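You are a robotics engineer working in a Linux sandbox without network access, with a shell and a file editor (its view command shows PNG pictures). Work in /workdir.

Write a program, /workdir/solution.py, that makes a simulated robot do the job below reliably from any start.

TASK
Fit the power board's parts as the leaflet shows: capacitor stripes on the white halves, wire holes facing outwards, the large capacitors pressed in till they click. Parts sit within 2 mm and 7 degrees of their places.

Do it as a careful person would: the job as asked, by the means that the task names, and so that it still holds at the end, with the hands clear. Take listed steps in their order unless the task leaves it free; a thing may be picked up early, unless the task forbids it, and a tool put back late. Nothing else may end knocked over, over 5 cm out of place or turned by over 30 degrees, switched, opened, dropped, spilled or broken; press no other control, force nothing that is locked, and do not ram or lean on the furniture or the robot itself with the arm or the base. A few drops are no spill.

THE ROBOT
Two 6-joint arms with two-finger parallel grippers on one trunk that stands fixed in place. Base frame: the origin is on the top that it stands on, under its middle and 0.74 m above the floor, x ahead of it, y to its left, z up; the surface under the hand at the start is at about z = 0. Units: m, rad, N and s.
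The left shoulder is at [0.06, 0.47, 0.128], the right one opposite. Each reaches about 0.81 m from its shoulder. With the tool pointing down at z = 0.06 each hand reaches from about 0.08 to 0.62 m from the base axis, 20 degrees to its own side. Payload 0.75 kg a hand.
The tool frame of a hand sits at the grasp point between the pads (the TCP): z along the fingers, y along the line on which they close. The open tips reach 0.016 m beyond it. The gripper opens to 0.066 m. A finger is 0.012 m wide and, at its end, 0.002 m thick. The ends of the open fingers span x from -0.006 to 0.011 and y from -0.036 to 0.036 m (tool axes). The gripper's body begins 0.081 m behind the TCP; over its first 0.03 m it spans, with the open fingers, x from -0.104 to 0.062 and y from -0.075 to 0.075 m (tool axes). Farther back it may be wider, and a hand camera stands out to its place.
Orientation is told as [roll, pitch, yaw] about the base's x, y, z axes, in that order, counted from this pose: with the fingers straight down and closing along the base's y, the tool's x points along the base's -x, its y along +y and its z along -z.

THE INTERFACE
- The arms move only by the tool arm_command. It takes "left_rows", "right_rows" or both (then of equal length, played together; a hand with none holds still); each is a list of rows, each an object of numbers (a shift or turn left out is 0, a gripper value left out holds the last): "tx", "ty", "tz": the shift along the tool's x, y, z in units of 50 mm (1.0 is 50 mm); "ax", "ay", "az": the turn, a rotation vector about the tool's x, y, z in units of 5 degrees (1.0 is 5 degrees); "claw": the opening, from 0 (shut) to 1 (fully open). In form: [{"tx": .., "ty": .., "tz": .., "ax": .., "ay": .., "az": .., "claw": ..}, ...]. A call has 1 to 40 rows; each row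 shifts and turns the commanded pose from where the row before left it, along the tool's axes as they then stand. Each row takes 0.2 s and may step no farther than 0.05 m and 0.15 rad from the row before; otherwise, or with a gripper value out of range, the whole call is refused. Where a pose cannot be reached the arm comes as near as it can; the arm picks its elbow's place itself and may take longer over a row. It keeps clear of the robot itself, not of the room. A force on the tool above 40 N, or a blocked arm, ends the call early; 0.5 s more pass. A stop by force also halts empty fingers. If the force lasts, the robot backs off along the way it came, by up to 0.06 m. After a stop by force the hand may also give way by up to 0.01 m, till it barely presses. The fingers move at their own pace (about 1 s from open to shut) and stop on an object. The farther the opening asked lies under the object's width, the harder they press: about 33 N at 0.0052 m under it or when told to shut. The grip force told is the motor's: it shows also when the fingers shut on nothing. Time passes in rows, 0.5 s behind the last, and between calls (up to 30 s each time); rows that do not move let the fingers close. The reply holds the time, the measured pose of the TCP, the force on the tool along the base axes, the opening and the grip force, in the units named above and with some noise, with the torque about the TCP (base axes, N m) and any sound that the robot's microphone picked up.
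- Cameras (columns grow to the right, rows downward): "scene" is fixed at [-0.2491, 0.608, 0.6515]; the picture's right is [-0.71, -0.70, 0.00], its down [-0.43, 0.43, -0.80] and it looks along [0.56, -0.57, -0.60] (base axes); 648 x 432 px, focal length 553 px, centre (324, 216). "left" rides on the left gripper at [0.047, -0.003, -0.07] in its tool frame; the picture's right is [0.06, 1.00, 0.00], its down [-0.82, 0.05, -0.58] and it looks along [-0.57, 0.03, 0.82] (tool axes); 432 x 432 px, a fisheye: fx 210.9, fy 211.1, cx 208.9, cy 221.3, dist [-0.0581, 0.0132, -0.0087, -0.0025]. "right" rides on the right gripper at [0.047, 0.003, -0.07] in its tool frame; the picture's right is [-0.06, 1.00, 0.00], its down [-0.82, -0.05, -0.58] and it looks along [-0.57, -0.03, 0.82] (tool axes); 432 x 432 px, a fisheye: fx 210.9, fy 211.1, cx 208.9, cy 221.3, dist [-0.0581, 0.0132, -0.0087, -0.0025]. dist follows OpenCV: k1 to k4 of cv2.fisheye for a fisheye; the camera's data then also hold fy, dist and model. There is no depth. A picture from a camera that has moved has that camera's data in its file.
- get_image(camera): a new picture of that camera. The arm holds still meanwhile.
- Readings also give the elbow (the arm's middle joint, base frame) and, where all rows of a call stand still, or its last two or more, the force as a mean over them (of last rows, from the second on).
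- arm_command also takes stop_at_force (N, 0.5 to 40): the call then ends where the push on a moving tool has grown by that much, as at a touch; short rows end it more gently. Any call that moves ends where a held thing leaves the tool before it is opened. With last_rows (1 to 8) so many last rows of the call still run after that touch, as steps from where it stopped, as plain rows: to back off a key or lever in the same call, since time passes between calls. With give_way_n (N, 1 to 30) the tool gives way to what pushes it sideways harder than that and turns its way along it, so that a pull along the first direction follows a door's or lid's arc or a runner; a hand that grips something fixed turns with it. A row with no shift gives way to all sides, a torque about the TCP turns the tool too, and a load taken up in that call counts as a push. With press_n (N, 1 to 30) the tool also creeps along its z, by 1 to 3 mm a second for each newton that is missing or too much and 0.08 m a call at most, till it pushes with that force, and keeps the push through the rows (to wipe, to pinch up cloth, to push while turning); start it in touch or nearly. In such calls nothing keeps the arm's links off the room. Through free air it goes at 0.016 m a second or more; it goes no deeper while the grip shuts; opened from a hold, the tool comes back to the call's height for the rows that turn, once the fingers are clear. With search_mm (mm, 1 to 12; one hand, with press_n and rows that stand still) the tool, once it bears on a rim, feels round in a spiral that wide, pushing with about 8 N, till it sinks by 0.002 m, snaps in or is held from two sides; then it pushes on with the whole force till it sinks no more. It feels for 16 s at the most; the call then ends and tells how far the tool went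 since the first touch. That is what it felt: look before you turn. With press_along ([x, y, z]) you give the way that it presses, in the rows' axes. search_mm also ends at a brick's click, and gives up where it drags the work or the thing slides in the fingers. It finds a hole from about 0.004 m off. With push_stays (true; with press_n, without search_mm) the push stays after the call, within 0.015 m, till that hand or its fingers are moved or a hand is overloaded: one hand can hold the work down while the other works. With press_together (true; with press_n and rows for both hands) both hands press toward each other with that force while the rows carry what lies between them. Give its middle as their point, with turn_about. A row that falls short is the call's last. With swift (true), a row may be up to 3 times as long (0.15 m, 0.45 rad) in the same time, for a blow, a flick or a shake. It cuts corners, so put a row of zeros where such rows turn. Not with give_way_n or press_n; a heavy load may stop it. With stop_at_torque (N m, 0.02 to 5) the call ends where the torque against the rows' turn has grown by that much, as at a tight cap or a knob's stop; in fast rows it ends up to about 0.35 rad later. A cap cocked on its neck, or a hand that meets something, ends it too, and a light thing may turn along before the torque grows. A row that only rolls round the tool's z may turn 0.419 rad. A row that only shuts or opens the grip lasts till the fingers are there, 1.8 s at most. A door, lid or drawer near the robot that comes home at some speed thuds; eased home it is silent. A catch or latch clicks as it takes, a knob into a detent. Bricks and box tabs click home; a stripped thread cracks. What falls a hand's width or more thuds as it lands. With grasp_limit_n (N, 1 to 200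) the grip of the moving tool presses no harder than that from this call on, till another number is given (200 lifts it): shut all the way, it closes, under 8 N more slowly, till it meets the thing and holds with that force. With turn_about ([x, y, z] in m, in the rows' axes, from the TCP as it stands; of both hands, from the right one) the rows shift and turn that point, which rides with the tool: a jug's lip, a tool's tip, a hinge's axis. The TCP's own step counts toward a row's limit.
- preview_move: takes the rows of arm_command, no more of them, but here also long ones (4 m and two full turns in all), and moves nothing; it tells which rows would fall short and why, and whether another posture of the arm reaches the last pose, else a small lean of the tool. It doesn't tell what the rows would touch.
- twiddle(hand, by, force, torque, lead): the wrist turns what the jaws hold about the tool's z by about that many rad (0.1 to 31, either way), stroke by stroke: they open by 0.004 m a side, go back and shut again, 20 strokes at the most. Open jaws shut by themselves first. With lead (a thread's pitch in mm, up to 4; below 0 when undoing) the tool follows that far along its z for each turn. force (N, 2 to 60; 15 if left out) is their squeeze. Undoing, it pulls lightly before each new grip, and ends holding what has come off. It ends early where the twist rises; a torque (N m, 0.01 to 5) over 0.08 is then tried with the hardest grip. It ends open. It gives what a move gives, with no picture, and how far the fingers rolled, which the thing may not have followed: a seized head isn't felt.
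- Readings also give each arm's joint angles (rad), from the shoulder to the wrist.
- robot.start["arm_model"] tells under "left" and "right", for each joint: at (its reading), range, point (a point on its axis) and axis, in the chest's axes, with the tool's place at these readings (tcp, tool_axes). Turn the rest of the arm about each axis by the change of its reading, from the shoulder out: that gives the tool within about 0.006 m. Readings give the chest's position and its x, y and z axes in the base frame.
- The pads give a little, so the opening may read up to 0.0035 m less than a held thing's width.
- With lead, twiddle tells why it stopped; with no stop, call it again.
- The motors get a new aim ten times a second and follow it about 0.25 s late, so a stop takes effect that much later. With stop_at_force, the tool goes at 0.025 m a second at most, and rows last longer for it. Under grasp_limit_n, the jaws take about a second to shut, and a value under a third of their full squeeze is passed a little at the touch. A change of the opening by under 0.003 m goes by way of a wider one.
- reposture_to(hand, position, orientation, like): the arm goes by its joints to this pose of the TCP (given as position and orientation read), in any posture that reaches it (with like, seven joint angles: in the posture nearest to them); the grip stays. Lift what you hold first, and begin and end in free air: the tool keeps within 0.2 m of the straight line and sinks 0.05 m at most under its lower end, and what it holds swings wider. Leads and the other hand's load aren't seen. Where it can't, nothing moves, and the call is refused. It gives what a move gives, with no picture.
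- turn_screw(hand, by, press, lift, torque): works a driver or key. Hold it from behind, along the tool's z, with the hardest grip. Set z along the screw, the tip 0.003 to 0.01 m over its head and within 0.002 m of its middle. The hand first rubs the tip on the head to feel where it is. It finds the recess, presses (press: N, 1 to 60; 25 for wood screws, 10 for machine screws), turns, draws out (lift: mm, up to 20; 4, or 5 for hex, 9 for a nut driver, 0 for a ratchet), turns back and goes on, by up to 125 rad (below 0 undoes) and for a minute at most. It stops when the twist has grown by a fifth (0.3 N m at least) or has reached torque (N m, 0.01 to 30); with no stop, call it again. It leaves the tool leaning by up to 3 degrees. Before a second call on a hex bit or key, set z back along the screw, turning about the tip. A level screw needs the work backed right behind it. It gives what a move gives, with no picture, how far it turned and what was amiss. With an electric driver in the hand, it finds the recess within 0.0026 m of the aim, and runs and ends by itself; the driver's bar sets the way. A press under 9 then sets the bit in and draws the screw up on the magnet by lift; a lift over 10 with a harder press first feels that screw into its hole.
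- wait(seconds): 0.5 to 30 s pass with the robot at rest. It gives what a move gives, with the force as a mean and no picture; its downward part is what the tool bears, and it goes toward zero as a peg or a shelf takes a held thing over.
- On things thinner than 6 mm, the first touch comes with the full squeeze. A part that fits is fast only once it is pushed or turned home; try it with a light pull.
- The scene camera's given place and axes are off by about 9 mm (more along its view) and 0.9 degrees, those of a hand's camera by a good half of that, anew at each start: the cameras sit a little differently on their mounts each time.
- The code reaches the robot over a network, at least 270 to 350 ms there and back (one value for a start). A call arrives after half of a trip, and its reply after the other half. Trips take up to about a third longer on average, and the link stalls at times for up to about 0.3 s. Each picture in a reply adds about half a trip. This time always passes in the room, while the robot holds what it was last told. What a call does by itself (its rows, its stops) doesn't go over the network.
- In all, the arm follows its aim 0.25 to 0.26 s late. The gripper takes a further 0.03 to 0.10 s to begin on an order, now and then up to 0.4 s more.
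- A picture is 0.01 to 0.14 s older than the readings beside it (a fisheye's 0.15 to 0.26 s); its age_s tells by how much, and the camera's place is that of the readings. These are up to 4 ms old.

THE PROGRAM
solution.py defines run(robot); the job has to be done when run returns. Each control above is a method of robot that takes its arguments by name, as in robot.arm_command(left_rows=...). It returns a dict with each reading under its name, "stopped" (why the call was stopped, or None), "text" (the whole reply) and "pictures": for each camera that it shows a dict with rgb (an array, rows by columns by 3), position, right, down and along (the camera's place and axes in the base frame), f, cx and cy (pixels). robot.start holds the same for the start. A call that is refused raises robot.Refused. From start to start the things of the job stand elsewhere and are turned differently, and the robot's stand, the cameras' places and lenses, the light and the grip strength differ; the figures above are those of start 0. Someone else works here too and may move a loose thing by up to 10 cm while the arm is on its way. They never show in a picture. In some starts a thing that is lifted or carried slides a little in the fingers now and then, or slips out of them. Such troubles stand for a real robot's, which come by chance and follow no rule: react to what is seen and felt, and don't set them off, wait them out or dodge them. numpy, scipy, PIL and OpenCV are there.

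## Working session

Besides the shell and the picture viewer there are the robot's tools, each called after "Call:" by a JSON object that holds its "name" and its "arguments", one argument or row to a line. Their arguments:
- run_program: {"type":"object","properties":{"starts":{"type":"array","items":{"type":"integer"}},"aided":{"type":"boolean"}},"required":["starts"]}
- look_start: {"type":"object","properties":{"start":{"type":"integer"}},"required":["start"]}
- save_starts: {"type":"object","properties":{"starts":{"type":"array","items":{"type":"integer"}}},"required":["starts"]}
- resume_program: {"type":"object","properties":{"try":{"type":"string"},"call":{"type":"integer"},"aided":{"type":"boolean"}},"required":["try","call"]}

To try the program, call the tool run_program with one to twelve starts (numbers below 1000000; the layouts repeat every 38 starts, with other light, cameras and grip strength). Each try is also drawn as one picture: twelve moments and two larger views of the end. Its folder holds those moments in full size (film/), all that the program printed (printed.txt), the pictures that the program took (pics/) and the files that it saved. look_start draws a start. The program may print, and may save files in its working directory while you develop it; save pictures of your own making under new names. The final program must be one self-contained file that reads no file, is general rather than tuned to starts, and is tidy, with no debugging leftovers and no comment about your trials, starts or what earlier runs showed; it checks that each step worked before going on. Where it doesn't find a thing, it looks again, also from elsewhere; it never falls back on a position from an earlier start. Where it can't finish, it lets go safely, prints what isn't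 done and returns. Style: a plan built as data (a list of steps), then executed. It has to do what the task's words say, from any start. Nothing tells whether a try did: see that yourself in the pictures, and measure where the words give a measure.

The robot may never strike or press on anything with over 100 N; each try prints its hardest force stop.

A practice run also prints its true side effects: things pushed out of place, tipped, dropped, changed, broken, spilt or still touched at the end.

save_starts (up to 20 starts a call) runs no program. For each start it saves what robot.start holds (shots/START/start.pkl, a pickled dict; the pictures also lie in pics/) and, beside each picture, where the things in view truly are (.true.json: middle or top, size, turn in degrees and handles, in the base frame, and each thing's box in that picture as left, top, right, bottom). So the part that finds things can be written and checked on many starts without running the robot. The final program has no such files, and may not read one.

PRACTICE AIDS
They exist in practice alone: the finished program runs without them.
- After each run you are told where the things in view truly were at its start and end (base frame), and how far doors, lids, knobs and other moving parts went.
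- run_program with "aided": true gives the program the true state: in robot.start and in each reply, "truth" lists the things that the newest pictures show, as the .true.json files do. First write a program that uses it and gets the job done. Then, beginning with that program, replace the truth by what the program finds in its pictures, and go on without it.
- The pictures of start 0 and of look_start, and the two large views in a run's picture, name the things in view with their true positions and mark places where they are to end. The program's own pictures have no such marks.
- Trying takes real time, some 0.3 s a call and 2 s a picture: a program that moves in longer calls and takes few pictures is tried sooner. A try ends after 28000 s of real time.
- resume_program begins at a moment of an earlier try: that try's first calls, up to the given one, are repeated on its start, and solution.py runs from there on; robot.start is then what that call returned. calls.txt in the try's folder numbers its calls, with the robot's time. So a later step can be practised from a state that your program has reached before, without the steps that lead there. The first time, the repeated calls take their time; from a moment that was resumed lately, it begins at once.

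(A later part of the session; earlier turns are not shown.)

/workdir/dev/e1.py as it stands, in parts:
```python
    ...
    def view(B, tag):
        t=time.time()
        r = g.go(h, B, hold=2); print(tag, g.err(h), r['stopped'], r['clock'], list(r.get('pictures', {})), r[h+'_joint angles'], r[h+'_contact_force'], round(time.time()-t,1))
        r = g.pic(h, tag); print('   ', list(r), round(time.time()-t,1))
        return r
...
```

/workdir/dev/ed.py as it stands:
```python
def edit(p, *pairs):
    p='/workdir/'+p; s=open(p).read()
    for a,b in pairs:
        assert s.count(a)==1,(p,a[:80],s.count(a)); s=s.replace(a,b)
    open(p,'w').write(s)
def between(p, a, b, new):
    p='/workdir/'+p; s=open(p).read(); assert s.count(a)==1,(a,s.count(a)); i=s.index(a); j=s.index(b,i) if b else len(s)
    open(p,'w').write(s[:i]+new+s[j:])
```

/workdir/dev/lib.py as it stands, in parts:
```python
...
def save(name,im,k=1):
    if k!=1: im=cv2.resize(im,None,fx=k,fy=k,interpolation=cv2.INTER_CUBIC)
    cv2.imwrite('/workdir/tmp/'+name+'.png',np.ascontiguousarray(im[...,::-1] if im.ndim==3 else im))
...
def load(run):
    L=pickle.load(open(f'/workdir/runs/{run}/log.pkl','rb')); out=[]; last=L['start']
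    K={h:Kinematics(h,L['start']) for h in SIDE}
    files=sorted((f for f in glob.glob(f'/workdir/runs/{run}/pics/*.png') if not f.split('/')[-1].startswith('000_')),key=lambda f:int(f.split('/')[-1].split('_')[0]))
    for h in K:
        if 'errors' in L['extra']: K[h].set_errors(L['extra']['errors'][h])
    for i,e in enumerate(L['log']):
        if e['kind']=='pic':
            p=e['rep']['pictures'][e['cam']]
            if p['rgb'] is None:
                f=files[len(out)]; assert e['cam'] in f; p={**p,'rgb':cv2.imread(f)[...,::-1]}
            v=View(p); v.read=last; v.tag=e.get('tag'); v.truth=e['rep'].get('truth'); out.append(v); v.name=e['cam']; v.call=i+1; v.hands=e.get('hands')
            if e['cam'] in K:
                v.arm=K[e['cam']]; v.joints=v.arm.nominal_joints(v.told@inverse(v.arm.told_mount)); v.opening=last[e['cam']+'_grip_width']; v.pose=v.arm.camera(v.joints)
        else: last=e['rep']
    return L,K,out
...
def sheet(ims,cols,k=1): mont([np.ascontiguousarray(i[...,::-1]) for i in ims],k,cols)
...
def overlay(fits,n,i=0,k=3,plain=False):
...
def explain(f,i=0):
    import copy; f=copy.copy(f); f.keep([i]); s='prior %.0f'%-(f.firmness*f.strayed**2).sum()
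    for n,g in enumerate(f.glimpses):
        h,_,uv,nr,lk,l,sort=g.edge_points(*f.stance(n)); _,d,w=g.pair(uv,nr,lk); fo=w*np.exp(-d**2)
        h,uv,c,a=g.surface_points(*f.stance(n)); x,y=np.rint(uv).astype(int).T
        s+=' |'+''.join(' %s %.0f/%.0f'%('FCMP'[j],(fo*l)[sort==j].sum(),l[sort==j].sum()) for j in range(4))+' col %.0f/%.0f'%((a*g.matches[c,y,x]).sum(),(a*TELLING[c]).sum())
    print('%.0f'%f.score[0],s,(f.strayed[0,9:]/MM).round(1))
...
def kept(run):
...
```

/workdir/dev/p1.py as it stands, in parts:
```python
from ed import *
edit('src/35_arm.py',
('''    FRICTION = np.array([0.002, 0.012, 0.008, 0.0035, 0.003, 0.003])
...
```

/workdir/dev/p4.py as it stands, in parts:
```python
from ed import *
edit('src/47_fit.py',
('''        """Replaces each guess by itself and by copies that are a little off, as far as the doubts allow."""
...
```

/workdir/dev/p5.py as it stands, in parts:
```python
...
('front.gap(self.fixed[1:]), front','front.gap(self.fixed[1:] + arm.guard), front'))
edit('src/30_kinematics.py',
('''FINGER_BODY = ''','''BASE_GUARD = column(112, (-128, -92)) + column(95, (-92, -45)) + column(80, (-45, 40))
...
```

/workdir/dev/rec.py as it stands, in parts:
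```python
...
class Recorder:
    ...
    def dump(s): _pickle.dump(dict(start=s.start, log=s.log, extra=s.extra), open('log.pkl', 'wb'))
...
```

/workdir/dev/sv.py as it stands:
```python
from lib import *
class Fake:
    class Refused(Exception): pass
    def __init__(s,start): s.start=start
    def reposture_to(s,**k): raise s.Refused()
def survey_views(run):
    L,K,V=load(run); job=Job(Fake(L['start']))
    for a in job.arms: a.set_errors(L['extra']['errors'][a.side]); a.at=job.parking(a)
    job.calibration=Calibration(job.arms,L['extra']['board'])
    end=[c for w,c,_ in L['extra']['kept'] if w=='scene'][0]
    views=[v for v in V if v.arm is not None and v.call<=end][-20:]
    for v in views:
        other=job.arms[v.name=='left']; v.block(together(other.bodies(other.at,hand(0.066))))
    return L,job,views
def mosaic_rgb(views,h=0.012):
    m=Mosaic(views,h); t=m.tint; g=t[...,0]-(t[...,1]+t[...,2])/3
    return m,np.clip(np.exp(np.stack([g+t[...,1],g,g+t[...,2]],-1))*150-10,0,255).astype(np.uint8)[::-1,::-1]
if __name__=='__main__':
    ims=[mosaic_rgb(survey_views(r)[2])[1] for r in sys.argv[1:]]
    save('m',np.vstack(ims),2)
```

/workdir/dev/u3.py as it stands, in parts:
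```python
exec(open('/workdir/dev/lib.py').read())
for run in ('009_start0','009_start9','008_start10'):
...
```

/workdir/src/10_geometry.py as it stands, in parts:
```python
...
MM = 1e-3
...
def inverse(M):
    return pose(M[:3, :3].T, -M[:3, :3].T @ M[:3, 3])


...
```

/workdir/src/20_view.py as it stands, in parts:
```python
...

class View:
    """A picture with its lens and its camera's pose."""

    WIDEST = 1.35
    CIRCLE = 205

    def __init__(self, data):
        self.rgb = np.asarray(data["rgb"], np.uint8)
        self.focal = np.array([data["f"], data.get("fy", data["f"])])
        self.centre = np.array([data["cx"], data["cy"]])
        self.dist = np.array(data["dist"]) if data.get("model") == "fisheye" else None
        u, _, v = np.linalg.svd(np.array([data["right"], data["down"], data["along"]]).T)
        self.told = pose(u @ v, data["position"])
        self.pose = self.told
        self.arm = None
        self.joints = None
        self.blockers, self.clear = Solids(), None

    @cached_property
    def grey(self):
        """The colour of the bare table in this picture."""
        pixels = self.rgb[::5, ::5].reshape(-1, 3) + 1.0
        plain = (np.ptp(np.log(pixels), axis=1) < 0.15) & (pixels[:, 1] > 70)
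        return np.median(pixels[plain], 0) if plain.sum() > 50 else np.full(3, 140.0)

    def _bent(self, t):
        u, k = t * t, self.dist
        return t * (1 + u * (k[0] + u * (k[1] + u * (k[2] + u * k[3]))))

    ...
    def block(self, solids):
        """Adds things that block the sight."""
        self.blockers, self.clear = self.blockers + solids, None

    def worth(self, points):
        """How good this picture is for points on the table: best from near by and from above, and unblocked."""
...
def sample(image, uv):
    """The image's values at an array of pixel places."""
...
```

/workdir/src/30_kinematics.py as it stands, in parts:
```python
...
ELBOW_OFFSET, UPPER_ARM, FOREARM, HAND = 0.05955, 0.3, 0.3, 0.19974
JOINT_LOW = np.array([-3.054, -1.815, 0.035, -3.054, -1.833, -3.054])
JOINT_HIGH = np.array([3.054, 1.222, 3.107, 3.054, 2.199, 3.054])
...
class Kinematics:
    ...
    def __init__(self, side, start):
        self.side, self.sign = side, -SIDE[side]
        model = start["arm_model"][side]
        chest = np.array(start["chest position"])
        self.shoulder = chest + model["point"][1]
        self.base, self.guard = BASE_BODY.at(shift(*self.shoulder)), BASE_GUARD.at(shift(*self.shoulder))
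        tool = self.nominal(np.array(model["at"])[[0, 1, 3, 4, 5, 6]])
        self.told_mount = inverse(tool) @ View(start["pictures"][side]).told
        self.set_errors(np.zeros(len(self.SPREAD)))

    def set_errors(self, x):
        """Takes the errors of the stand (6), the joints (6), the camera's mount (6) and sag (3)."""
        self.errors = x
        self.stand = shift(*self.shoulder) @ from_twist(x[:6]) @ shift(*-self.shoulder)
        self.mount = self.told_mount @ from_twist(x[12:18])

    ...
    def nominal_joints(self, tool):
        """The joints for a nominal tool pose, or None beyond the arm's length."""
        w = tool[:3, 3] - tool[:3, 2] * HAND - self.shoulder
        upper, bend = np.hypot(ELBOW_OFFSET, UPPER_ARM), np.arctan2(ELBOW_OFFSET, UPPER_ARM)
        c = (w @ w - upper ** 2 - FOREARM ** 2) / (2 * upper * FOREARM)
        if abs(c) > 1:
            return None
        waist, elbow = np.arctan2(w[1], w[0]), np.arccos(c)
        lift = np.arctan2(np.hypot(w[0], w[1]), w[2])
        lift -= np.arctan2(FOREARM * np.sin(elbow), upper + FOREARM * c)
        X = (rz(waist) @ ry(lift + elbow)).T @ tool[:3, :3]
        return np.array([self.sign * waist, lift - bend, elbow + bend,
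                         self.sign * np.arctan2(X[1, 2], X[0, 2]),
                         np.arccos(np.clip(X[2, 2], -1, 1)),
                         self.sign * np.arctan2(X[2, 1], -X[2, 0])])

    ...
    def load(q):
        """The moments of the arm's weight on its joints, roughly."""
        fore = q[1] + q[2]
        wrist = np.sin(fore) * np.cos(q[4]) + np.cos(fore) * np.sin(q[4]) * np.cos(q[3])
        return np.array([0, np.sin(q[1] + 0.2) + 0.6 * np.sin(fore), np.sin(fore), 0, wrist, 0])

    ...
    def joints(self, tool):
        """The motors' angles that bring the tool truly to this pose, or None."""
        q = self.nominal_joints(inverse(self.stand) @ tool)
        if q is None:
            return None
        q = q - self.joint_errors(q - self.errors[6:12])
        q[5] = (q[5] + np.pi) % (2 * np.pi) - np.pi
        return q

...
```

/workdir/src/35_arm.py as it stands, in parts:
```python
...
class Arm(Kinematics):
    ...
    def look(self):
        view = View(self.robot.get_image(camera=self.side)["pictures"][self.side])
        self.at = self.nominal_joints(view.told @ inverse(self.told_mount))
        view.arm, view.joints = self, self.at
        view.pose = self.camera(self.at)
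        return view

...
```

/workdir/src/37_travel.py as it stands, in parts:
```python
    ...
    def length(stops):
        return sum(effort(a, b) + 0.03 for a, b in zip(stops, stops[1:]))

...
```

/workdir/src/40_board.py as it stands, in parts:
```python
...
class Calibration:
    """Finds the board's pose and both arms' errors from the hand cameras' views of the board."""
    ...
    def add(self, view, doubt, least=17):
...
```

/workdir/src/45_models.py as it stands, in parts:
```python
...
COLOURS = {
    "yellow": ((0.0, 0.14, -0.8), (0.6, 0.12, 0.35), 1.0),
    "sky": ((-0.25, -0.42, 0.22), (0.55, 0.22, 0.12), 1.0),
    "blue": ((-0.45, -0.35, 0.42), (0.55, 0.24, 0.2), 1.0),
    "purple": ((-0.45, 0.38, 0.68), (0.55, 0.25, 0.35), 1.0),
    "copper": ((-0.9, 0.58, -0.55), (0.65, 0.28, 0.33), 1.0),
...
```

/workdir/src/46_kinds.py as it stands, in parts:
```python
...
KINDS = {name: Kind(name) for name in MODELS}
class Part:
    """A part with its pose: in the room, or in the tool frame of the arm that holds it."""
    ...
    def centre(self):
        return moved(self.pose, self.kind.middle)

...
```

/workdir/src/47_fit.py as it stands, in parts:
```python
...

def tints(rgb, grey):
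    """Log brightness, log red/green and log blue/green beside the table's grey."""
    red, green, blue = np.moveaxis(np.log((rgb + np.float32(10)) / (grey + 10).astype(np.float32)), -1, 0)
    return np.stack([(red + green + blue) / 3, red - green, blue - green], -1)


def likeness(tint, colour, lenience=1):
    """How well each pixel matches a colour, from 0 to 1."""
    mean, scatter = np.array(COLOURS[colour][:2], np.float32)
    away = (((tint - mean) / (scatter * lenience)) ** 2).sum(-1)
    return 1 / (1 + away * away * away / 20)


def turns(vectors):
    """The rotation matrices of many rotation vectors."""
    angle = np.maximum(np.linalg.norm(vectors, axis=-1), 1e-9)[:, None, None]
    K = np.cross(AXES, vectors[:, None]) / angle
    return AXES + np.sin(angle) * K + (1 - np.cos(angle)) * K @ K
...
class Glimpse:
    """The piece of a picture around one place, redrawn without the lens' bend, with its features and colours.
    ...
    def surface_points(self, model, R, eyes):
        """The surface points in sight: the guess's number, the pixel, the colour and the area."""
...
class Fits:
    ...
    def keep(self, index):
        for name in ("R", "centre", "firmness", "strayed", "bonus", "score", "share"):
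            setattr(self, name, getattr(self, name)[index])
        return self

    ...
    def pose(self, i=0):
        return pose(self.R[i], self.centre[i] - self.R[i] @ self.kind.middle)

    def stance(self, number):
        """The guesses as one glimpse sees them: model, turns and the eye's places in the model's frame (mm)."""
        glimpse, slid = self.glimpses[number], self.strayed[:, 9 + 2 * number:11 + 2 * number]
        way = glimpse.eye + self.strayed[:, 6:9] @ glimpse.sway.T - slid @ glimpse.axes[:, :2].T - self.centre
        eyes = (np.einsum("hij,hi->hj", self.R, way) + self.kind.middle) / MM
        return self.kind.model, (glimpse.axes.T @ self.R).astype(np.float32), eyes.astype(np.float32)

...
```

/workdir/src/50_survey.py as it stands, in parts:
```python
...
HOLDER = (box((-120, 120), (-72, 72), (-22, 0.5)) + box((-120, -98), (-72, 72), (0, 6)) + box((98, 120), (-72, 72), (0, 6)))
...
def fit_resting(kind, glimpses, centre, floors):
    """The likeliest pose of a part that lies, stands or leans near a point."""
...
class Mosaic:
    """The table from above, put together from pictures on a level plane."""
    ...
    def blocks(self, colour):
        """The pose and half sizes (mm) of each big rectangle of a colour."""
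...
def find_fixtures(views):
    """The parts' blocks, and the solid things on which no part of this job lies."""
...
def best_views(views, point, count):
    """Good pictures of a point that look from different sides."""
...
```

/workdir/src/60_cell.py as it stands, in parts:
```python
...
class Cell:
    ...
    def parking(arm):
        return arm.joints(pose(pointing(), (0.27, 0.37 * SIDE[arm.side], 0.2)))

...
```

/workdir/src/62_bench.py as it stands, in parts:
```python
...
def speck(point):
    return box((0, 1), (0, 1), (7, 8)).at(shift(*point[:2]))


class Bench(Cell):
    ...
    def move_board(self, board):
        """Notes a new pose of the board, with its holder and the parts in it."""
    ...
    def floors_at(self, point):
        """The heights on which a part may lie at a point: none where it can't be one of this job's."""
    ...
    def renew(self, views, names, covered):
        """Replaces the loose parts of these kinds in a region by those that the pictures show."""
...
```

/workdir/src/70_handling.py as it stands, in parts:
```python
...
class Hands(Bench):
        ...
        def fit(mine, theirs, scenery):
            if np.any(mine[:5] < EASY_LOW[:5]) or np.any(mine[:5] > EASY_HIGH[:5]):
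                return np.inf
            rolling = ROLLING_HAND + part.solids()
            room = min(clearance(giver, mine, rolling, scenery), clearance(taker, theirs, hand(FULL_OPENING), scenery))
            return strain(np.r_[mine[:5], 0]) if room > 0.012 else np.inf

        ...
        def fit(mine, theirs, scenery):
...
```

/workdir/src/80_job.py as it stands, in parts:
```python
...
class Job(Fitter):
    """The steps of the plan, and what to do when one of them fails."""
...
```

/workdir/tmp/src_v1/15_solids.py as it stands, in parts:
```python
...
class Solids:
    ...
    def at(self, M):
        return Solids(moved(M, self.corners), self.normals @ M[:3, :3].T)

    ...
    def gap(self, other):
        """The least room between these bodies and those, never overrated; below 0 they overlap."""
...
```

```bash
cd /workdir/dev; cat > p7.py <<'E'
from ed import *
edit('src/20_view.py',
('''class View:
    """A picture with its lens and its camera's pose."""
''','''def tints(rgb, grey):
    """Log brightness, log red/green and log blue/green beside the table's grey."""
    red, green, blue = np.moveaxis(np.log((rgb + np.float32(10)) / (grey + 10).astype(np.float32)), -1, 0)
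    return np.stack([(red + green + blue) / 3, red - green, blue - green], -1)


def table_grey(rgb, usual=None):
    """The colour of the bare table in a picture. Without the camera's usual one, the table must fill much of it."""
    pixels = rgb[::5, ::5].reshape(-1, 3).astype(float)
    usual = np.median(pixels[pixels[:, 1] > 70], 0) if usual is None else usual
    plain = (abs(tints(pixels, usual)) < (0.35, 0.07, 0.07)).all(1)
    return np.median(pixels[plain], 0) if plain.sum() > 200 else usual


class View:
    """A picture with its lens and its camera's pose."""
'''),
('''    def __init__(self, data):
        self.rgb = np.asarray(data["rgb"], np.uint8)
''','''    def __init__(self, data, grey=None):
        self.rgb = np.asarray(data["rgb"], np.uint8)
        self.grey = table_grey(self.rgb, grey)
'''))
between('src/20_view.py','    @cached_property\n    def grey(self):','    def _bent','')
between('src/47_fit.py','def tints(rgb, grey):','def likeness','')
edit('src/30_kinematics.py',
('''        self.told_mount = inverse(tool) @ View(start["pictures"][side]).told
''','''        view = View(start["pictures"][side])
        self.told_mount, self.grey = inverse(tool) @ view.told, view.grey
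'''),
('''        """The joints for a nominal tool pose, or None beyond the arm's length."""''','''        """The joints for a nominal tool pose. Beyond the arm's length they stretch it towards that pose."""'''),
('''        c = (w @ w - upper ** 2 - FOREARM ** 2) / (2 * upper * FOREARM)
        if abs(c) > 1:
            return None
''','''        c = np.clip((w @ w - upper ** 2 - FOREARM ** 2) / (2 * upper * FOREARM), -1, 1)
'''),
('''        q = self.nominal_joints(inverse(self.stand) @ tool)
        if q is None:
            return None
''','''        q = self.nominal_joints(inverse(self.stand) @ tool)
        if q[2] < STRETCHED:
            return None
'''),
('''JOINT_LOW = ''','''STRETCHED = 0.3
JOINT_LOW = '''))
edit('src/35_arm.py',('''["pictures"][self.side])
        self.at''','''["pictures"][self.side], self.grey)
        self.at'''))
edit('dev/lib.py',("v=View(p); v.read","v=View(p,K[e['cam']].grey if e['cam'] in K else None); v.read"))
E
python p7.py; cat > g2.py <<'E'
from lib import *
D={}
for run in sorted(glob.glob('/workdir/runs/02[24]_*'))+sorted(glob.glob('/workdir/runs/018_*')):
    run=run.split('/')[-1]
    try: L,K,V,kp=kept(run)
    except Exception as e: print(run,e); continue
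    for what,t,name,make in kp:
        if what=='slide': continue
        f=make()
        if f.share[0]<0.3 or f.kind.name!=name: continue
        f.keep([0])
        ctx=what
        if what in('examine','spot'): ctx='block' if Part(f.kind,f.pose()).foot>0.003 else 'table'
        if what=='spot' and f.centre[0][2]>0.06: ctx='held'
        for n,g in enumerate(f.glimpses):
            h,uv,c,a=g.surface_points(*f.stance(n)); tint=sample(tints(cv2.GaussianBlur(g.rgb,(0,0),0.8),g.view.grey),uv)
            for ci in set(c): D.setdefault((list(COLOURS)[ci],ctx),[]).append(np.c_[tint[c==ci],a[c==ci]])
pickle.dump(D,open('../tmp/cols.pkl','wb'))
for k in sorted(D):
    X=np.vstack(D[k]); q=[np.percentile(X[:,i],[10,50,90],weights=X[:,3],method='inverted_cdf').round(2) for i in range(3)]
    print('%-8s %-6s %3d'%(*k,len(D[k])),*q,'like %.2f'%np.average(likeness(X[:,:3],k[0]),weights=X[:,3]))
E
python g2.py
```

```text
black    block   30 [-1.68 -0.93 -0.4 ] [-0.    0.04  0.23] [-0.02  0.01  0.04] like 0.79
black    held   235 [-1.84 -1.27 -0.54] [-0.04  0.01  0.04] [-0.05  0.    0.04] like 0.90
black    seat    36 [-1.47 -0.93 -0.25] [-0.62 -0.11  0.02] [-0.33 -0.08  0.02] like 0.39
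black    table   24 [-1.42 -1.08 -0.56] [-0.01  0.01  0.04] [-0.04  0.    0.04] like 0.89
black    trouble  15 [-1.68 -1.26 -0.68] [-0.03  0.01  0.03] [-0.06 -0.    0.03] like 0.93
blue     held    10 [-0.87 -0.43 -0.3 ] [-0.6  -0.52 -0.33] [0.42 0.52 0.55] like 0.91
blue     table    2 [-1.01 -0.48 -0.25] [-0.42 -0.27 -0.11] [0.21 0.41 0.49] like 0.89
copper   held    10 [-1.7  -1.32 -0.69] [0.34 0.65 0.82] [-0.74 -0.59 -0.29] like 0.82
copper   table    5 [-1.4 -1.  -0.8] [0.36 0.51 0.6 ] [-0.69 -0.5  -0.24] like 0.93
cream    block    5 [-0.3   0.31  0.55] [0.02 0.03 0.16] [-0.09 -0.06 -0.01] like 0.83
cream    held    45 [-0.51  0.16  0.44] [-0.    0.03  0.05] [-0.11 -0.08 -0.04] like 0.89
cream    seat    10 [-0.52  0.31  0.5 ] [-0.13  0.02  0.04] [-0.2  -0.07 -0.03] like 0.63
cream    table    9 [-0.44  0.24  0.43] [0.02 0.04 0.05] [-0.11 -0.07 -0.03] like 0.93
label    held     2 [-0.59  0.04  0.17] [0.02 0.03 0.04] [-0.08 -0.06 -0.04] like 0.67
label    table    2 [-0.37  0.05  0.33] [0.02 0.03 0.03] [-0.07 -0.04 -0.03] like 0.73
pale     block   16 [-0.65  0.02  0.38] [0.01 0.05 0.12] [-0.06 -0.03  0.01] like 0.87
pale     held   113 [-0.43  0.22  0.45] [0.   0.02 0.03] [-0.07 -0.03  0.  ] like 0.94
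pale     seat    20 [-0.33  0.24  0.5 ] [-0.14 -0.    0.03] [-0.16 -0.05 -0.01] like 0.78
pale     table    9 [-0.34 -0.09  0.02] [0.01 0.01 0.06] [-0.05 -0.04  0.09] like 0.93
pale     trouble   4 [-0.31  0.05  0.27] [0.   0.02 0.03] [-0.04 -0.03 -0.02] like 0.97
purple   held    39 [-1.15 -0.62 -0.21] [0.1  0.35 0.51] [0.18 0.63 0.83] like 0.77
purple   table    4 [-0.75 -0.52 -0.24] [0.16 0.39 0.49] [0.31 0.67 0.83] like 0.92
silver   block   22 [-0.38  0.12  0.41] [0.   0.01 0.01] [-0.03  0.01  0.03] like 0.97
silver   held    68 [-0.92 -0.27  0.35] [-0.01  0.01  0.02] [-0.06 -0.03  0.02] like 0.84
silver   seat    26 [-0.19  0.28  0.53] [0.   0.01 0.04] [-0.02 -0.    0.04] like 0.93
silver   table    8 [-0.68 -0.46 -0.28] [-0.03  0.    0.02] [-0.03 -0.01  0.  ] like 0.96
silver   trouble   4 [-0.9  -0.7  -0.38] [0.   0.01 0.02] [-0.03 -0.02  0.  ] like 0.81
sky      block    9 [-0.61 -0.13  0.2 ] [-0.49 -0.38 -0.17] [0.21 0.25 0.28] like 0.91
sky      held    43 [-1.17 -0.35 -0.06] [-0.57 -0.49 -0.19] [0.15 0.26 0.3 ] like 0.82
sky      seat     8 [-0.91  0.    0.26] [-0.66 -0.45 -0.24] [0.08 0.2  0.26] like 0.77
sky      table    3 [-0.45 -0.2  -0.09] [-0.57 -0.48 -0.38] [0.23 0.26 0.29] like 0.96
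sky      trouble   5 [-1.3  -0.3  -0.15] [-0.59 -0.52 -0.36] [0.2  0.26 0.29] like 0.87
socket   block    1 [-0.42 -0.29 -0.24] [-0.23 -0.16 -0.12] [0.21 0.23 0.24] like 0.25
socket   held    12 [-1.55 -0.88 -0.12] [-0.3  -0.04  0.01] [-0.06  0.03  0.19] like 0.79
socket   seat     2 [-1.75 -1.44 -1.03] [-0.4  -0.33 -0.24] [-0.15 -0.09  0.1 ] like 0.15
socket   table    1 [-0.97 -0.88 -0.11] [-0.24 -0.08 -0.02] [0.   0.04 0.17] like 0.80
socket   trouble   2 [-1.3  -0.88 -0.41] [-0.37 -0.14 -0.03] [-0.09  0.04  0.22] like 0.72
yellow   block    9 [-0.69 -0.04  0.14] [0.13 0.16 0.27] [-1.08 -0.87 -0.63] like 0.90
yellow   held    41 [-0.96 -0.36  0.13] [0.1  0.16 0.18] [-1.17 -0.91 -0.46] like 0.78
yellow   seat    10 [-0.98 -0.28  0.21] [0.02 0.12 0.17] [-1.2  -0.98 -0.52] like 0.69
yellow   table   12 [-0.4   0.06  0.2 ] [0.12 0.15 0.17] [-0.95 -0.8  -0.52] like 0.96
```

```bash
cd /workdir/dev; cat > sv2.py <<'E'
from sv import *
import time
RUNS=[f'024_start{s}' for s in (2,4,5,6,15,19,20,27,29,34,35)]+['022_start0']+[f'016_start{s}' for s in (7,11,21,22,23,25,36)]
def true_parts(L,views):
    T={}
    for t in [t for v in views for t in v.truth or []]:
        if t['name'] in KINDS: T[(t['name'],*np.round(np.array(t['centre'][:2])*100))]=t
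    return list(T.values())
def get(run):
    if run.startswith('016'):
        L,K,V=load(run); job=Job(Fake(L['start']))
        for a in job.arms: a.set_errors(L['extra']['errors'][a.side]); a.at=job.parking(a)
        job.calibration=Calibration(job.arms,L['extra']['board']); views=[v for v in V if v.tag=='survey' and v.arm is not None]
    else: L,job,views=survey_views(run)
    job.blocks,job.foreign=find_fixtures(views); job.move_board(job.board)
    for v in views: v.block(job.screens)
    return L,job,views
if __name__=='__main__':
  for run in RUNS[int(sys.argv[1])::2] if sys.argv[1].isdigit() else sys.argv[1:]:
    t0=time.process_time(); L,job,views=get(run); holder=HOLDER.at(job.board)
    job.renew(views,list(KINDS),lambda p: holder.gap(speck(p))>-0.002); used=set(); out=[]
    T=true_parts(L,views)
    for t in T:
        c=np.array(t['centre']); p=min(job.parts,key=lambda p:np.linalg.norm((p.centre-c)[:2])); d=np.linalg.norm((p.centre-c)[:2])
        if d<0.02: used.add(p)
        if d>0.02: out.append('MISSED %s %s'%(t['name'],t['centre']))
        elif p.kind.name!=t['name'] or p.certainty<0.25: out.append('%s %s %.2f'%(t['name'],'' if p.kind.name==t['name'] else 'AS %s %.2f'%(p.kind.name,p.certainty),p.odds.get(t['name'],-1)))
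    print(run,len(T),'blocks',len(job.blocks.corners),out,'extra',[(p.kind.name[:6],*(p.centre[:2]/MM).round().tolist(),round(float(p.certainty),2)) for p in job.parts if p not in used],'cpu %.0f'%(time.process_time()-t0),flush=True)
E
(python sv2.py 0 > ../tmp/a0.txt 2>&1 & python sv2.py 1 > ../tmp/a1.txt 2>&1; wait); cat ../tmp/a0.txt ../tmp/a1.txt
```

```text
024_start2 14 blocks 2 ['MISSED small capacitor [0.217, 0.246, 0.023]'] extra [('heat s', 203.0, 32.0, 0.22)] cpu 37
024_start5 14 blocks 2 ['MISSED small capacitor [0.248, 0.321, 0.023]'] extra [('power ', 247.0, -252.0, 0.11)] cpu 34
024_start15 14 blocks 2 ['MISSED small capacitor [0.418, 0.25, 0.022]'] extra [] cpu 35
024_start20 14 blocks 2 [] extra [('power ', 119.0, -102.0, 0.13), ('power ', 170.0, 364.0, 0.08)] cpu 47
024_start29 14 blocks 2 [] extra [] cpu 36
024_start35 14 blocks 2 [] extra [('heat s', 540.0, -193.0, 0.16)] cpu 54
016_start7 14 blocks 2 [] extra [('power ', 234.0, 246.0, 0.07)] cpu 44
016_start21 14 blocks 2 ['power relay  0.11'] extra [] cpu 39
016_start23 14 blocks 2 [] extra [] cpu 37
016_start36 14 blocks 2 ['MISSED buzzer [0.105, -0.205, 0.01]'] extra [('large ', 200.0, -324.0, 0.11)] cpu 32
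024_start4 14 blocks 2 [] extra [('power ', 176.0, 544.0, 0.15)] cpu 52
024_start6 14 blocks 2 ['MISSED small capacitor [0.282, 0.219, 0.022]', 'power relay  0.25', 'large capacitor  0.18'] extra [('heat s', 207.0, 10.0, 0.45), ('heat s', 523.0, -203.0, 0.2), ('large ', 233.0, 48.0, 0.18), ('power ', 509.0, -409.0, 0.17)] cpu 34
024_start19 14 blocks 2 [] extra [] cpu 38
024_start27 14 blocks 2 ['MISSED power relay [0.066, 0.353, 0.016]'] extra [('heat s', 542.0, -188.0, 0.33), ('power ', 457.0, -407.0, 0.15)] cpu 42
024_start34 14 blocks 2 [] extra [('power ', 455.0, -410.0, 0.33)] cpu 30
022_start0 14 blocks 2 [] extra [] cpu 33
016_start11 14 blocks 2 [] extra [] cpu 33
016_start22 14 blocks 2 [] extra [('heat s', 206.0, 53.0, 0.16), ('power ', 246.0, -233.0, 0.09)] cpu 38
016_start25 14 blocks 2 ['power relay  0.19'] extra [('large ', 31.0, -55.0, 0.1)] cpu 41
```

```bash
cd /workdir/dev; cat > sv3.py <<'E'
from sv2 import *
ims=[]
for run,name,pt in [('024_start2','small capacitor',(0.216,0.247,0.027)),('024_start6','small capacitor',(0.284,0.220,0.027)),('024_start6','large capacitor',(0.391,0.216,0.027)),('024_start27','power relay',(0.060,0.355,0.013)),('016_start36','buzzer',(0.105,-0.205,0.013))]:
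    L,job,views=get(run); pt=np.array(pt); vs=best_views(views,pt,3); print(run,name,len(vs),job.floors_at(pt))
    G=[Glimpse(v,pt,0.046,MM) for v in vs]; f=fit_resting(KINDS[name],G,pt,job.floors_at(pt) or [0.0]); print(f.share[0],f.centre[0],f.R[0][2,2]); explain(f)
    row=[fit(overlay(f,n,k=3,plain=p),170) for n in range(len(G)) for p in (True,False)]; ims+=row+[row[0]*0]*(6-len(row))
sheet(ims,6)
E
python sv3.py
```

```text
024_start2 small capacitor 3 [0.0, 0.012]
-0.017218346016112954 [0.216 0.247 0.024] 0.9999911735611584
-9 prior -1 | F 31/60 C 30/67 M 10/49 P 0/0 col -106/238 | F 24/78 C 31/78 M 16/44 P 0/0 col -73/365 | F 17/69 C 32/75 M 22/60 P 0/0 col -12/304 [-0.4 -0.1  0.4 -0.3  0.1  0.3]
024_start6 small capacitor 3 [0.0, 0.012]
0.0986216091007321 [0.283 0.22  0.024] 0.9999437192373538
53 prior -1 | F 17/79 C 35/75 M 26/52 P 0/0 col -33/306 | F 15/78 C 43/78 M 23/42 P 0/0 col 68/367 | F 19/73 C 26/77 M 27/51 P 0/0 col 29/347 [-0.3 -0.3 -0.1  0.1  0.3  0.1]
024_start6 large capacitor 3 [0.0, 0.012]
0.16800279040943183 [0.391 0.216 0.033] 0.9999461552902129
147 prior -2 | F 21/119 C 56/120 M 46/84 P 0/0 col -359/592 | F 32/130 C 66/111 M 50/73 P 0/0 col 48/759 | F 28/113 C 57/100 M 50/63 P 0/0 col 357/706 [-0.  -0.2 -0.1  0.   0.2 -0.1]
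024_start27 power relay 3 []
0.4827949750564979 [0.059 0.353 0.018] 0.9999919380116482
209 prior -0 | F 29/56 C 76/110 M 21/28 P 0/0 col 180/240 | F 37/51 C 56/100 M 18/24 P 0/1 col 87/201 | F 30/50 C 62/98 M 16/21 P 0/2 col 147/192 [-0.2  0.2  0.3  0.1  0.   0. ]
016_start36 buzzer 3 [0.0]
0.4888796340433906 [ 0.107 -0.207  0.013] 0.9999915651055047
117 prior -1 | F 0/0 C 52/70 M 9/11 P 0/0 col -128/263 | F 14/24 C 58/65 M 6/9 P 0/0 col 162/231 | F 4/17 C 45/52 M 3/6 P 0/0 col 121/146 [ 0.4  0.1  0.2 -0.5 -0.7 -0.1]
```

View /workdir/tmp/m.png

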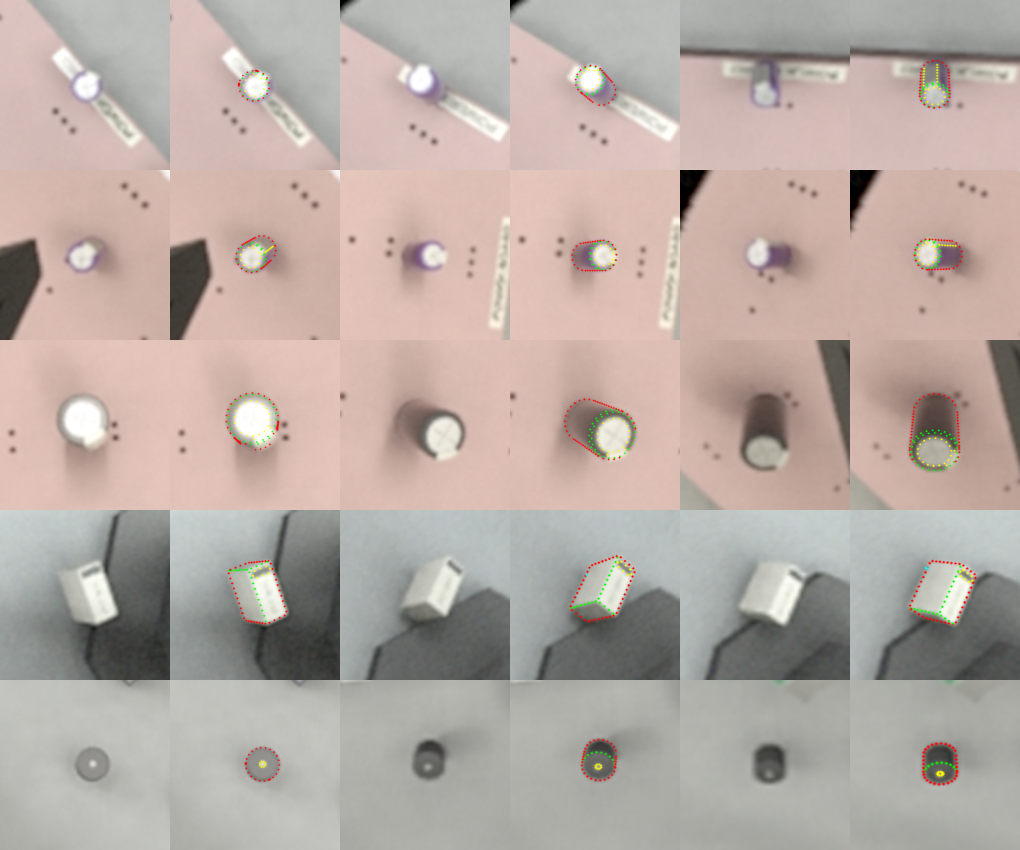

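```bash
cd /workdir/dev; cat > sv4.py <<'E'
from sv2 import *
def oddness(views,height):
    m=Mosaic(views,height); total=np.zeros(m.points.shape[:2]); W=np.zeros_like(total)
    for v in views:
        w=v.worth(m.points)**0.5; 
        rgb=sample(v.rgb,v.pixels(m.points)); 
        d=(tints(rgb,v.grey)-tints(cv2.medianBlur(rgb,25),v.grey))/(0.35,0.15,0.15)
        total+=w*np.minimum(np.linalg.norm(d,axis=-1),1.5); W+=w
    return m,cv2.GaussianBlur(total/(W+0.1),(0,0),1.6)
ims=[]
for run in RUNS:
    L,job,views=get(run); m,o=oddness(views,0.016); T=true_parts(L,views); holder=HOLDER.at(job.board)
    peaks=(o==cv2.dilate(o,np.ones((11,11))))&(o>0.4); P=m.points[peaks]; S=o[peaks]
    ok=np.array([bool(job.floors_at(p)) and holder.gap(speck(p))>0.002 for p in P]); P,S=P[ok],S[ok]
    C=np.array([t['centre'][:2] for t in T]); D=np.linalg.norm(P[:,None,:2]-C,axis=-1)
    tr=sorted((round(float(S[D[:,i]<0.02].max(initial=0)),2),T[i]['name'][:7]) for i in range(len(T)))
    print(run,tr[:3],'false',sorted([(round(float(s),2),*(p[:2]/MM).round().astype(int).tolist()) for s,p,d in zip(S,P,D.min(1)) if d>0.03],reverse=True)[:6],(D.min(1)>0.03).sum())
    if len(ims)<4: ims.append(np.clip(o*170,0,255).astype(np.uint8)[::-1,::-1])
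save('m',np.vstack([np.hstack(ims[:2]),np.hstack(ims[2:])]))
E
python sv4.py
```

```text
024_start2 [(1.19, 'power r'), (1.22, 'power r'), (1.24, 'buzzer')] false [(1.32, 428, -193), (1.31, 445, 162), (1.3, 218, 165), (1.29, 428, -235), (1.24, 448, 350), (1.17, 225, -243)] 37
024_start4 [(0.0, 'power r'), (0.0, 'transfo'), (1.14, 'power r')] false [(1.36, 453, -230), (1.36, 450, 162), (1.33, 448, -188), (1.33, 223, 165), (1.32, 450, 352), (1.27, 248, -210)] 29
024_start5 [(0.0, 'large c'), (1.01, 'power r'), (1.03, 'power r')] false [(1.33, 463, -260), (1.33, 215, 350), (1.32, 463, -218), (1.31, 215, 165), (1.3, 440, 355), (1.26, 440, 165)] 31
024_start6 [(1.07, 'power r'), (1.08, 'power r'), (1.14, 'power r')] false [(1.33, 425, -293), (1.31, 453, 127), (1.31, 418, -248), (1.29, 240, -330), (1.29, 190, 507), (1.28, 223, 312)] 35
024_start15 [(1.07, 'power r'), (1.13, 'power r'), (1.18, 'power r')] false [(1.37, 443, 165), (1.33, 218, 162), (1.32, 430, -190), (1.31, 430, -233), (1.31, 215, 350), (1.28, 443, 352)] 39
024_start19 [(0.0, 'transfo'), (1.03, 'power r'), (1.1, 'power r')] false [(1.34, 225, 50), (1.29, 458, 95), (1.27, 460, 282), (1.25, 233, 95), (1.16, 153, -295), (1.15, 148, -245)] 35
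024_start20 [(1.12, 'power r'), (1.17, 'power r'), (1.27, 'power r')] false [(1.34, 400, 262), (1.33, 400, 450), (1.31, 330, -145), (1.29, 333, -103), (1.28, 170, 265), (1.1, 128, -148)] 38
024_start27 [(0.0, 'power r'), (0.0, 'small c'), (0.98, 'power r')] false [(1.38, 265, 52), (1.28, 388, 305), (1.27, 163, 302), (1.25, 390, 117), (1.18, 398, -278), (1.17, 395, -235)] 42
024_start29 [(0.94, 'power r'), (0.99, 'power r'), (1.04, 'power r')] false [(1.33, 455, 237), (1.26, 213, 402), (1.25, 438, 402), (1.23, 180, 507), (1.18, 425, -183), (1.17, 438, 212)] 34
024_start34 [(0.88, 'power r'), (1.07, 'power r'), (1.19, 'buzzer')] false [(1.31, 393, 115), (1.24, 168, 302), (1.21, 393, 300), (1.15, 348, -243), (1.15, 165, 115), (1.12, 353, -285)] 41
024_start35 [(0.0, 'heat si'), (1.03, 'power r'), (1.15, 'power r')] false [(1.45, 373, -203), (1.38, 375, -160), (1.31, 215, 210), (1.29, 173, -205), (1.21, 443, 395), (1.18, 215, 397)] 36
022_start0 [(0.0, 'power r'), (0.96, 'power r'), (1.13, 'buzzer')] false [(1.45, 198, 12), (1.32, 443, 352), (1.32, 428, -235), (1.3, 445, 165), (1.3, 428, -193), (1.19, 218, 352)] 36
016_start7 [(1.14, 'power r'), (1.25, 'buzzer'), (1.29, 'large c')] false [(1.38, 430, -195), (1.37, 463, 157), (1.35, 433, -238), (1.31, 235, 160), (1.3, 238, 347), (1.29, 465, 345)] 37
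016_start11 [(1.1, 'power r'), (1.14, 'power r'), (1.19, 'power r')] false [(1.37, 465, 162), (1.36, 238, 152), (1.33, 433, -193), (1.32, 230, 337), (1.31, 433, -238), (1.09, 230, 255)] 29
016_start21 [(1.01, 'power r'), (1.05, 'power r'), (1.2, 'power r')] false [(1.34, 223, 305), (1.31, 450, 302), (1.28, 433, -243), (1.28, 433, -285), (1.19, 220, 117), (1.18, 448, 115)] 38
016_start22 [(1.14, 'power r'), (1.16, 'power r'), (1.21, 'power r')] false [(1.34, 463, -225), (1.32, 233, 165), (1.26, 463, 347), (1.2, 458, 157), (1.12, 398, -280), (1.08, 260, -205)] 27
016_start23 [(0.99, 'power r'), (1.14, 'power r'), (1.34, 'power r')] false [(1.35, 388, -165), (1.3, 443, 355), (1.3, 443, 167), (1.29, 390, -208), (1.25, 215, 355), (1.08, 185, -168)] 25
016_start25 [(1.03, 'power r'), (1.11, 'power r'), (1.19, 'power r')] false [(1.39, 428, -195), (1.3, 445, 355), (1.27, 215, 165), (1.16, 223, -238), (1.12, 223, -190), (0.94, 215, 232)] 33
016_start36 [(1.11, 'power r'), (1.21, 'power r'), (1.24, 'buzzer')] false [(1.37, 350, -313), (1.35, 165, 297), (1.34, 398, 112), (1.34, 350, -265), (1.28, 395, 300), (1.18, 143, -258)] 38
```

View /workdir/tmp/m.png

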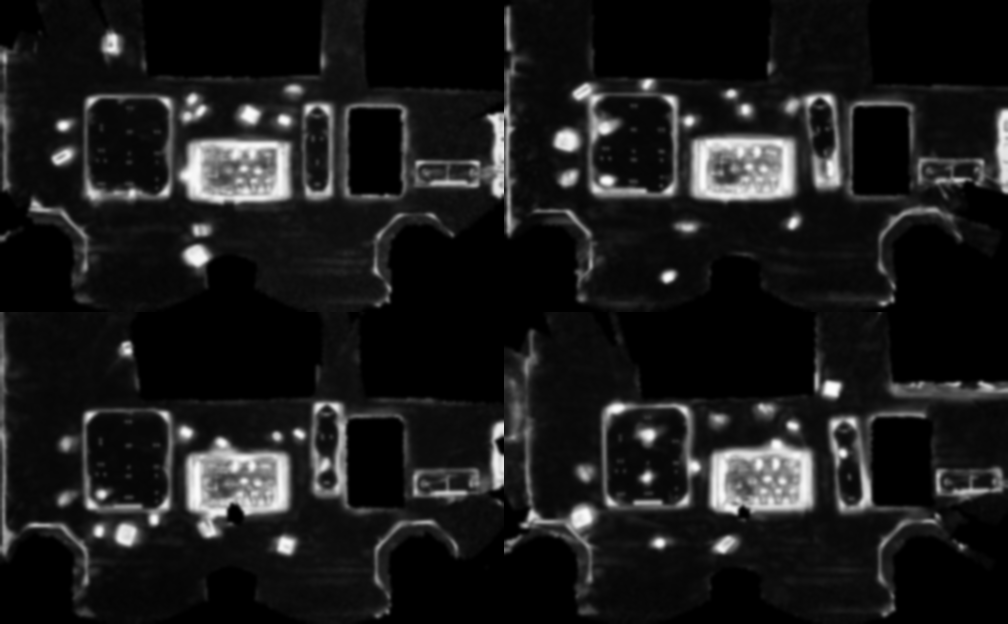

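```bash
cd /workdir/dev; python - <<'E'
from ed import *
edit('dev/sv4.py',("total+=w*np.minimum(np.linalg.norm(d,axis=-1),1.5); W+=w","odd=np.minimum(np.linalg.norm(d,axis=-1),1)*(1-likeness(tints(rgb,v.grey),'pink')); total+=w*cv2.morphologyEx(odd,cv2.MORPH_OPEN,np.ones((3,3))); W+=w"),
("total/(W+0.1),(0,0),1.6)","cv2.morphologyEx(total/(W+0.1),cv2.MORPH_OPEN,np.ones((3,3))),(0,0),2)"),("o*170","o*250"),("D[:,i]<0.02","D[:,i]<0.026"))
E
python sv4.py
```

```text
024_start2 [(0.73, 'power r'), (0.78, 'power r'), (0.81, 'buzzer')] false [(0.71, 188, 490), (0.59, 410, -433), (0.59, 220, -288), (0.55, 215, 282), (0.55, 213, -215), (0.54, 238, 562)] 15
024_start4 [(0.76, 'large c'), (0.77, 'buzzer'), (0.78, 'power r')] false [(0.8, 375, 565), (0.72, 143, 565), (0.64, 585, 565), (0.6, 220, 235), (0.49, 443, -375), (0.47, 530, -88)] 21
024_start5 [(0.56, 'power r'), (0.66, 'small c'), (0.67, 'power r')] false [(0.94, 195, 45), (0.83, 280, -278), (0.83, 140, 560), (0.82, 410, -278), (0.73, 385, -278), (0.73, 365, -278)] 9
024_start6 [(0.69, 'small c'), (0.72, 'power r'), (0.73, 'power r')] false [(0.91, 270, -328), (0.82, 190, 507), (0.66, 533, -205), (0.58, 388, 555), (0.57, 220, 240), (0.57, 220, 220)] 21
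024_start15 [(0.7, 'power r'), (0.75, 'power r'), (0.78, 'power r')] false [(0.78, 138, 560), (0.58, 213, 280), (0.57, 213, 237), (0.45, 530, -210), (0.45, 443, -370), (0.44, 215, -200)] 10
024_start19 [(0.63, 'buzzer'), (0.7, 'power r'), (0.75, 'power r')] false [(0.65, 185, 505), (0.6, 455, 542), (0.59, 545, 515), (0.56, 388, 555), (0.54, 390, 517), (0.54, 218, 515)] 13
024_start20 [(0.67, 'large c'), (0.72, 'power r'), (0.75, 'power r')] false [(0.62, 170, 352), (0.61, 128, -150), (0.6, 170, 377), (0.57, 308, -343), (0.54, 118, -110), (0.5, 193, -338)] 13
024_start27 [(0.0, 'power r'), (0.0, 'small c'), (0.7, 'power r')] false [(0.76, 543, -193), (0.74, 643, 532), (0.56, 328, 555), (0.51, 513, 525), (0.49, 450, 555), (0.48, 663, 312)] 9
024_start29 [(0.67, 'power r'), (0.73, 'power r'), (0.77, 'power r')] false [(0.84, 455, 255), (0.84, 455, 232), (0.78, 180, 505), (0.73, 365, -385), (0.52, 245, -413), (0.47, 435, -310)] 17
024_start34 [(0.64, 'power r'), (0.73, 'power r'), (0.75, 'buzzer')] false [(0.86, 188, -330), (0.78, 185, 507), (0.57, 550, 512), (0.57, 335, 552), (0.54, 400, 542), (0.51, 463, 550)] 14
024_start35 [(0.83, 'buzzer'), (0.86, 'power r'), (0.88, 'power r')] false [(0.94, 193, 65), (0.81, 398, -390), (0.81, 358, -393), (0.73, 218, -390), (0.71, 265, -388), (0.67, 178, -213)] 17
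022_start0 [(0.66, 'buzzer'), (0.73, 'power r'), (0.76, 'large c')] false [(0.96, 198, 12), (0.61, 535, 565), (0.61, 213, 242), (0.47, 518, 212), (0.47, 270, 565), (0.44, 213, -213)] 9
016_start7 [(0.76, 'buzzer'), (0.77, 'power r'), (0.83, 'large c')] false [(0.84, 148, 562), (0.54, 233, 247), (0.52, 205, -210), (0.49, 218, -230), (0.43, 218, -288), (0.43, 203, -418)] 7
016_start11 [(0.68, 'large c'), (0.74, 'power r'), (0.75, 'power r')] false [(0.82, 148, 562), (0.58, 230, 260), (0.54, 233, 222), (0.49, 220, -213), (0.45, 353, 137), (0.44, 400, 142)] 11
016_start21 [(0.71, 'power r'), (0.73, 'power r'), (0.77, 'buzzer')] false [(0.84, 188, 520), (0.65, 393, 557), (0.6, 220, 222), (0.55, 215, -263), (0.52, 400, 522), (0.51, 210, -333)] 9
016_start22 [(0.72, 'large c'), (0.78, 'power r'), (0.8, 'power r')] false [(0.91, 395, -280), (0.77, 145, 562), (0.57, 250, -285), (0.49, 525, 565), (0.44, 245, -238), (0.44, 233, 282)] 11
016_start23 [(0.79, 'power r'), (0.81, 'power r'), (0.84, 'buzzer')] false [(0.57, 213, 247), (0.56, 213, 275), (0.54, 420, 150), (0.46, 355, -225)] 4
016_start25 [(0.75, 'buzzer'), (0.76, 'power r'), (0.8, 'power r')] false [(0.53, 215, -288), (0.5, 213, -230), (0.42, 440, -363), (0.41, 365, -285), (0.41, 203, -338), (0.4, 428, -290)] 6
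016_start36 [(0.74, 'large c'), (0.79, 'power r'), (0.79, 'power r')] false [(0.84, 293, -328), (0.78, 648, 527), (0.77, 343, -330), (0.73, 180, 510), (0.6, 163, 202), (0.58, 150, 137)] 18
```

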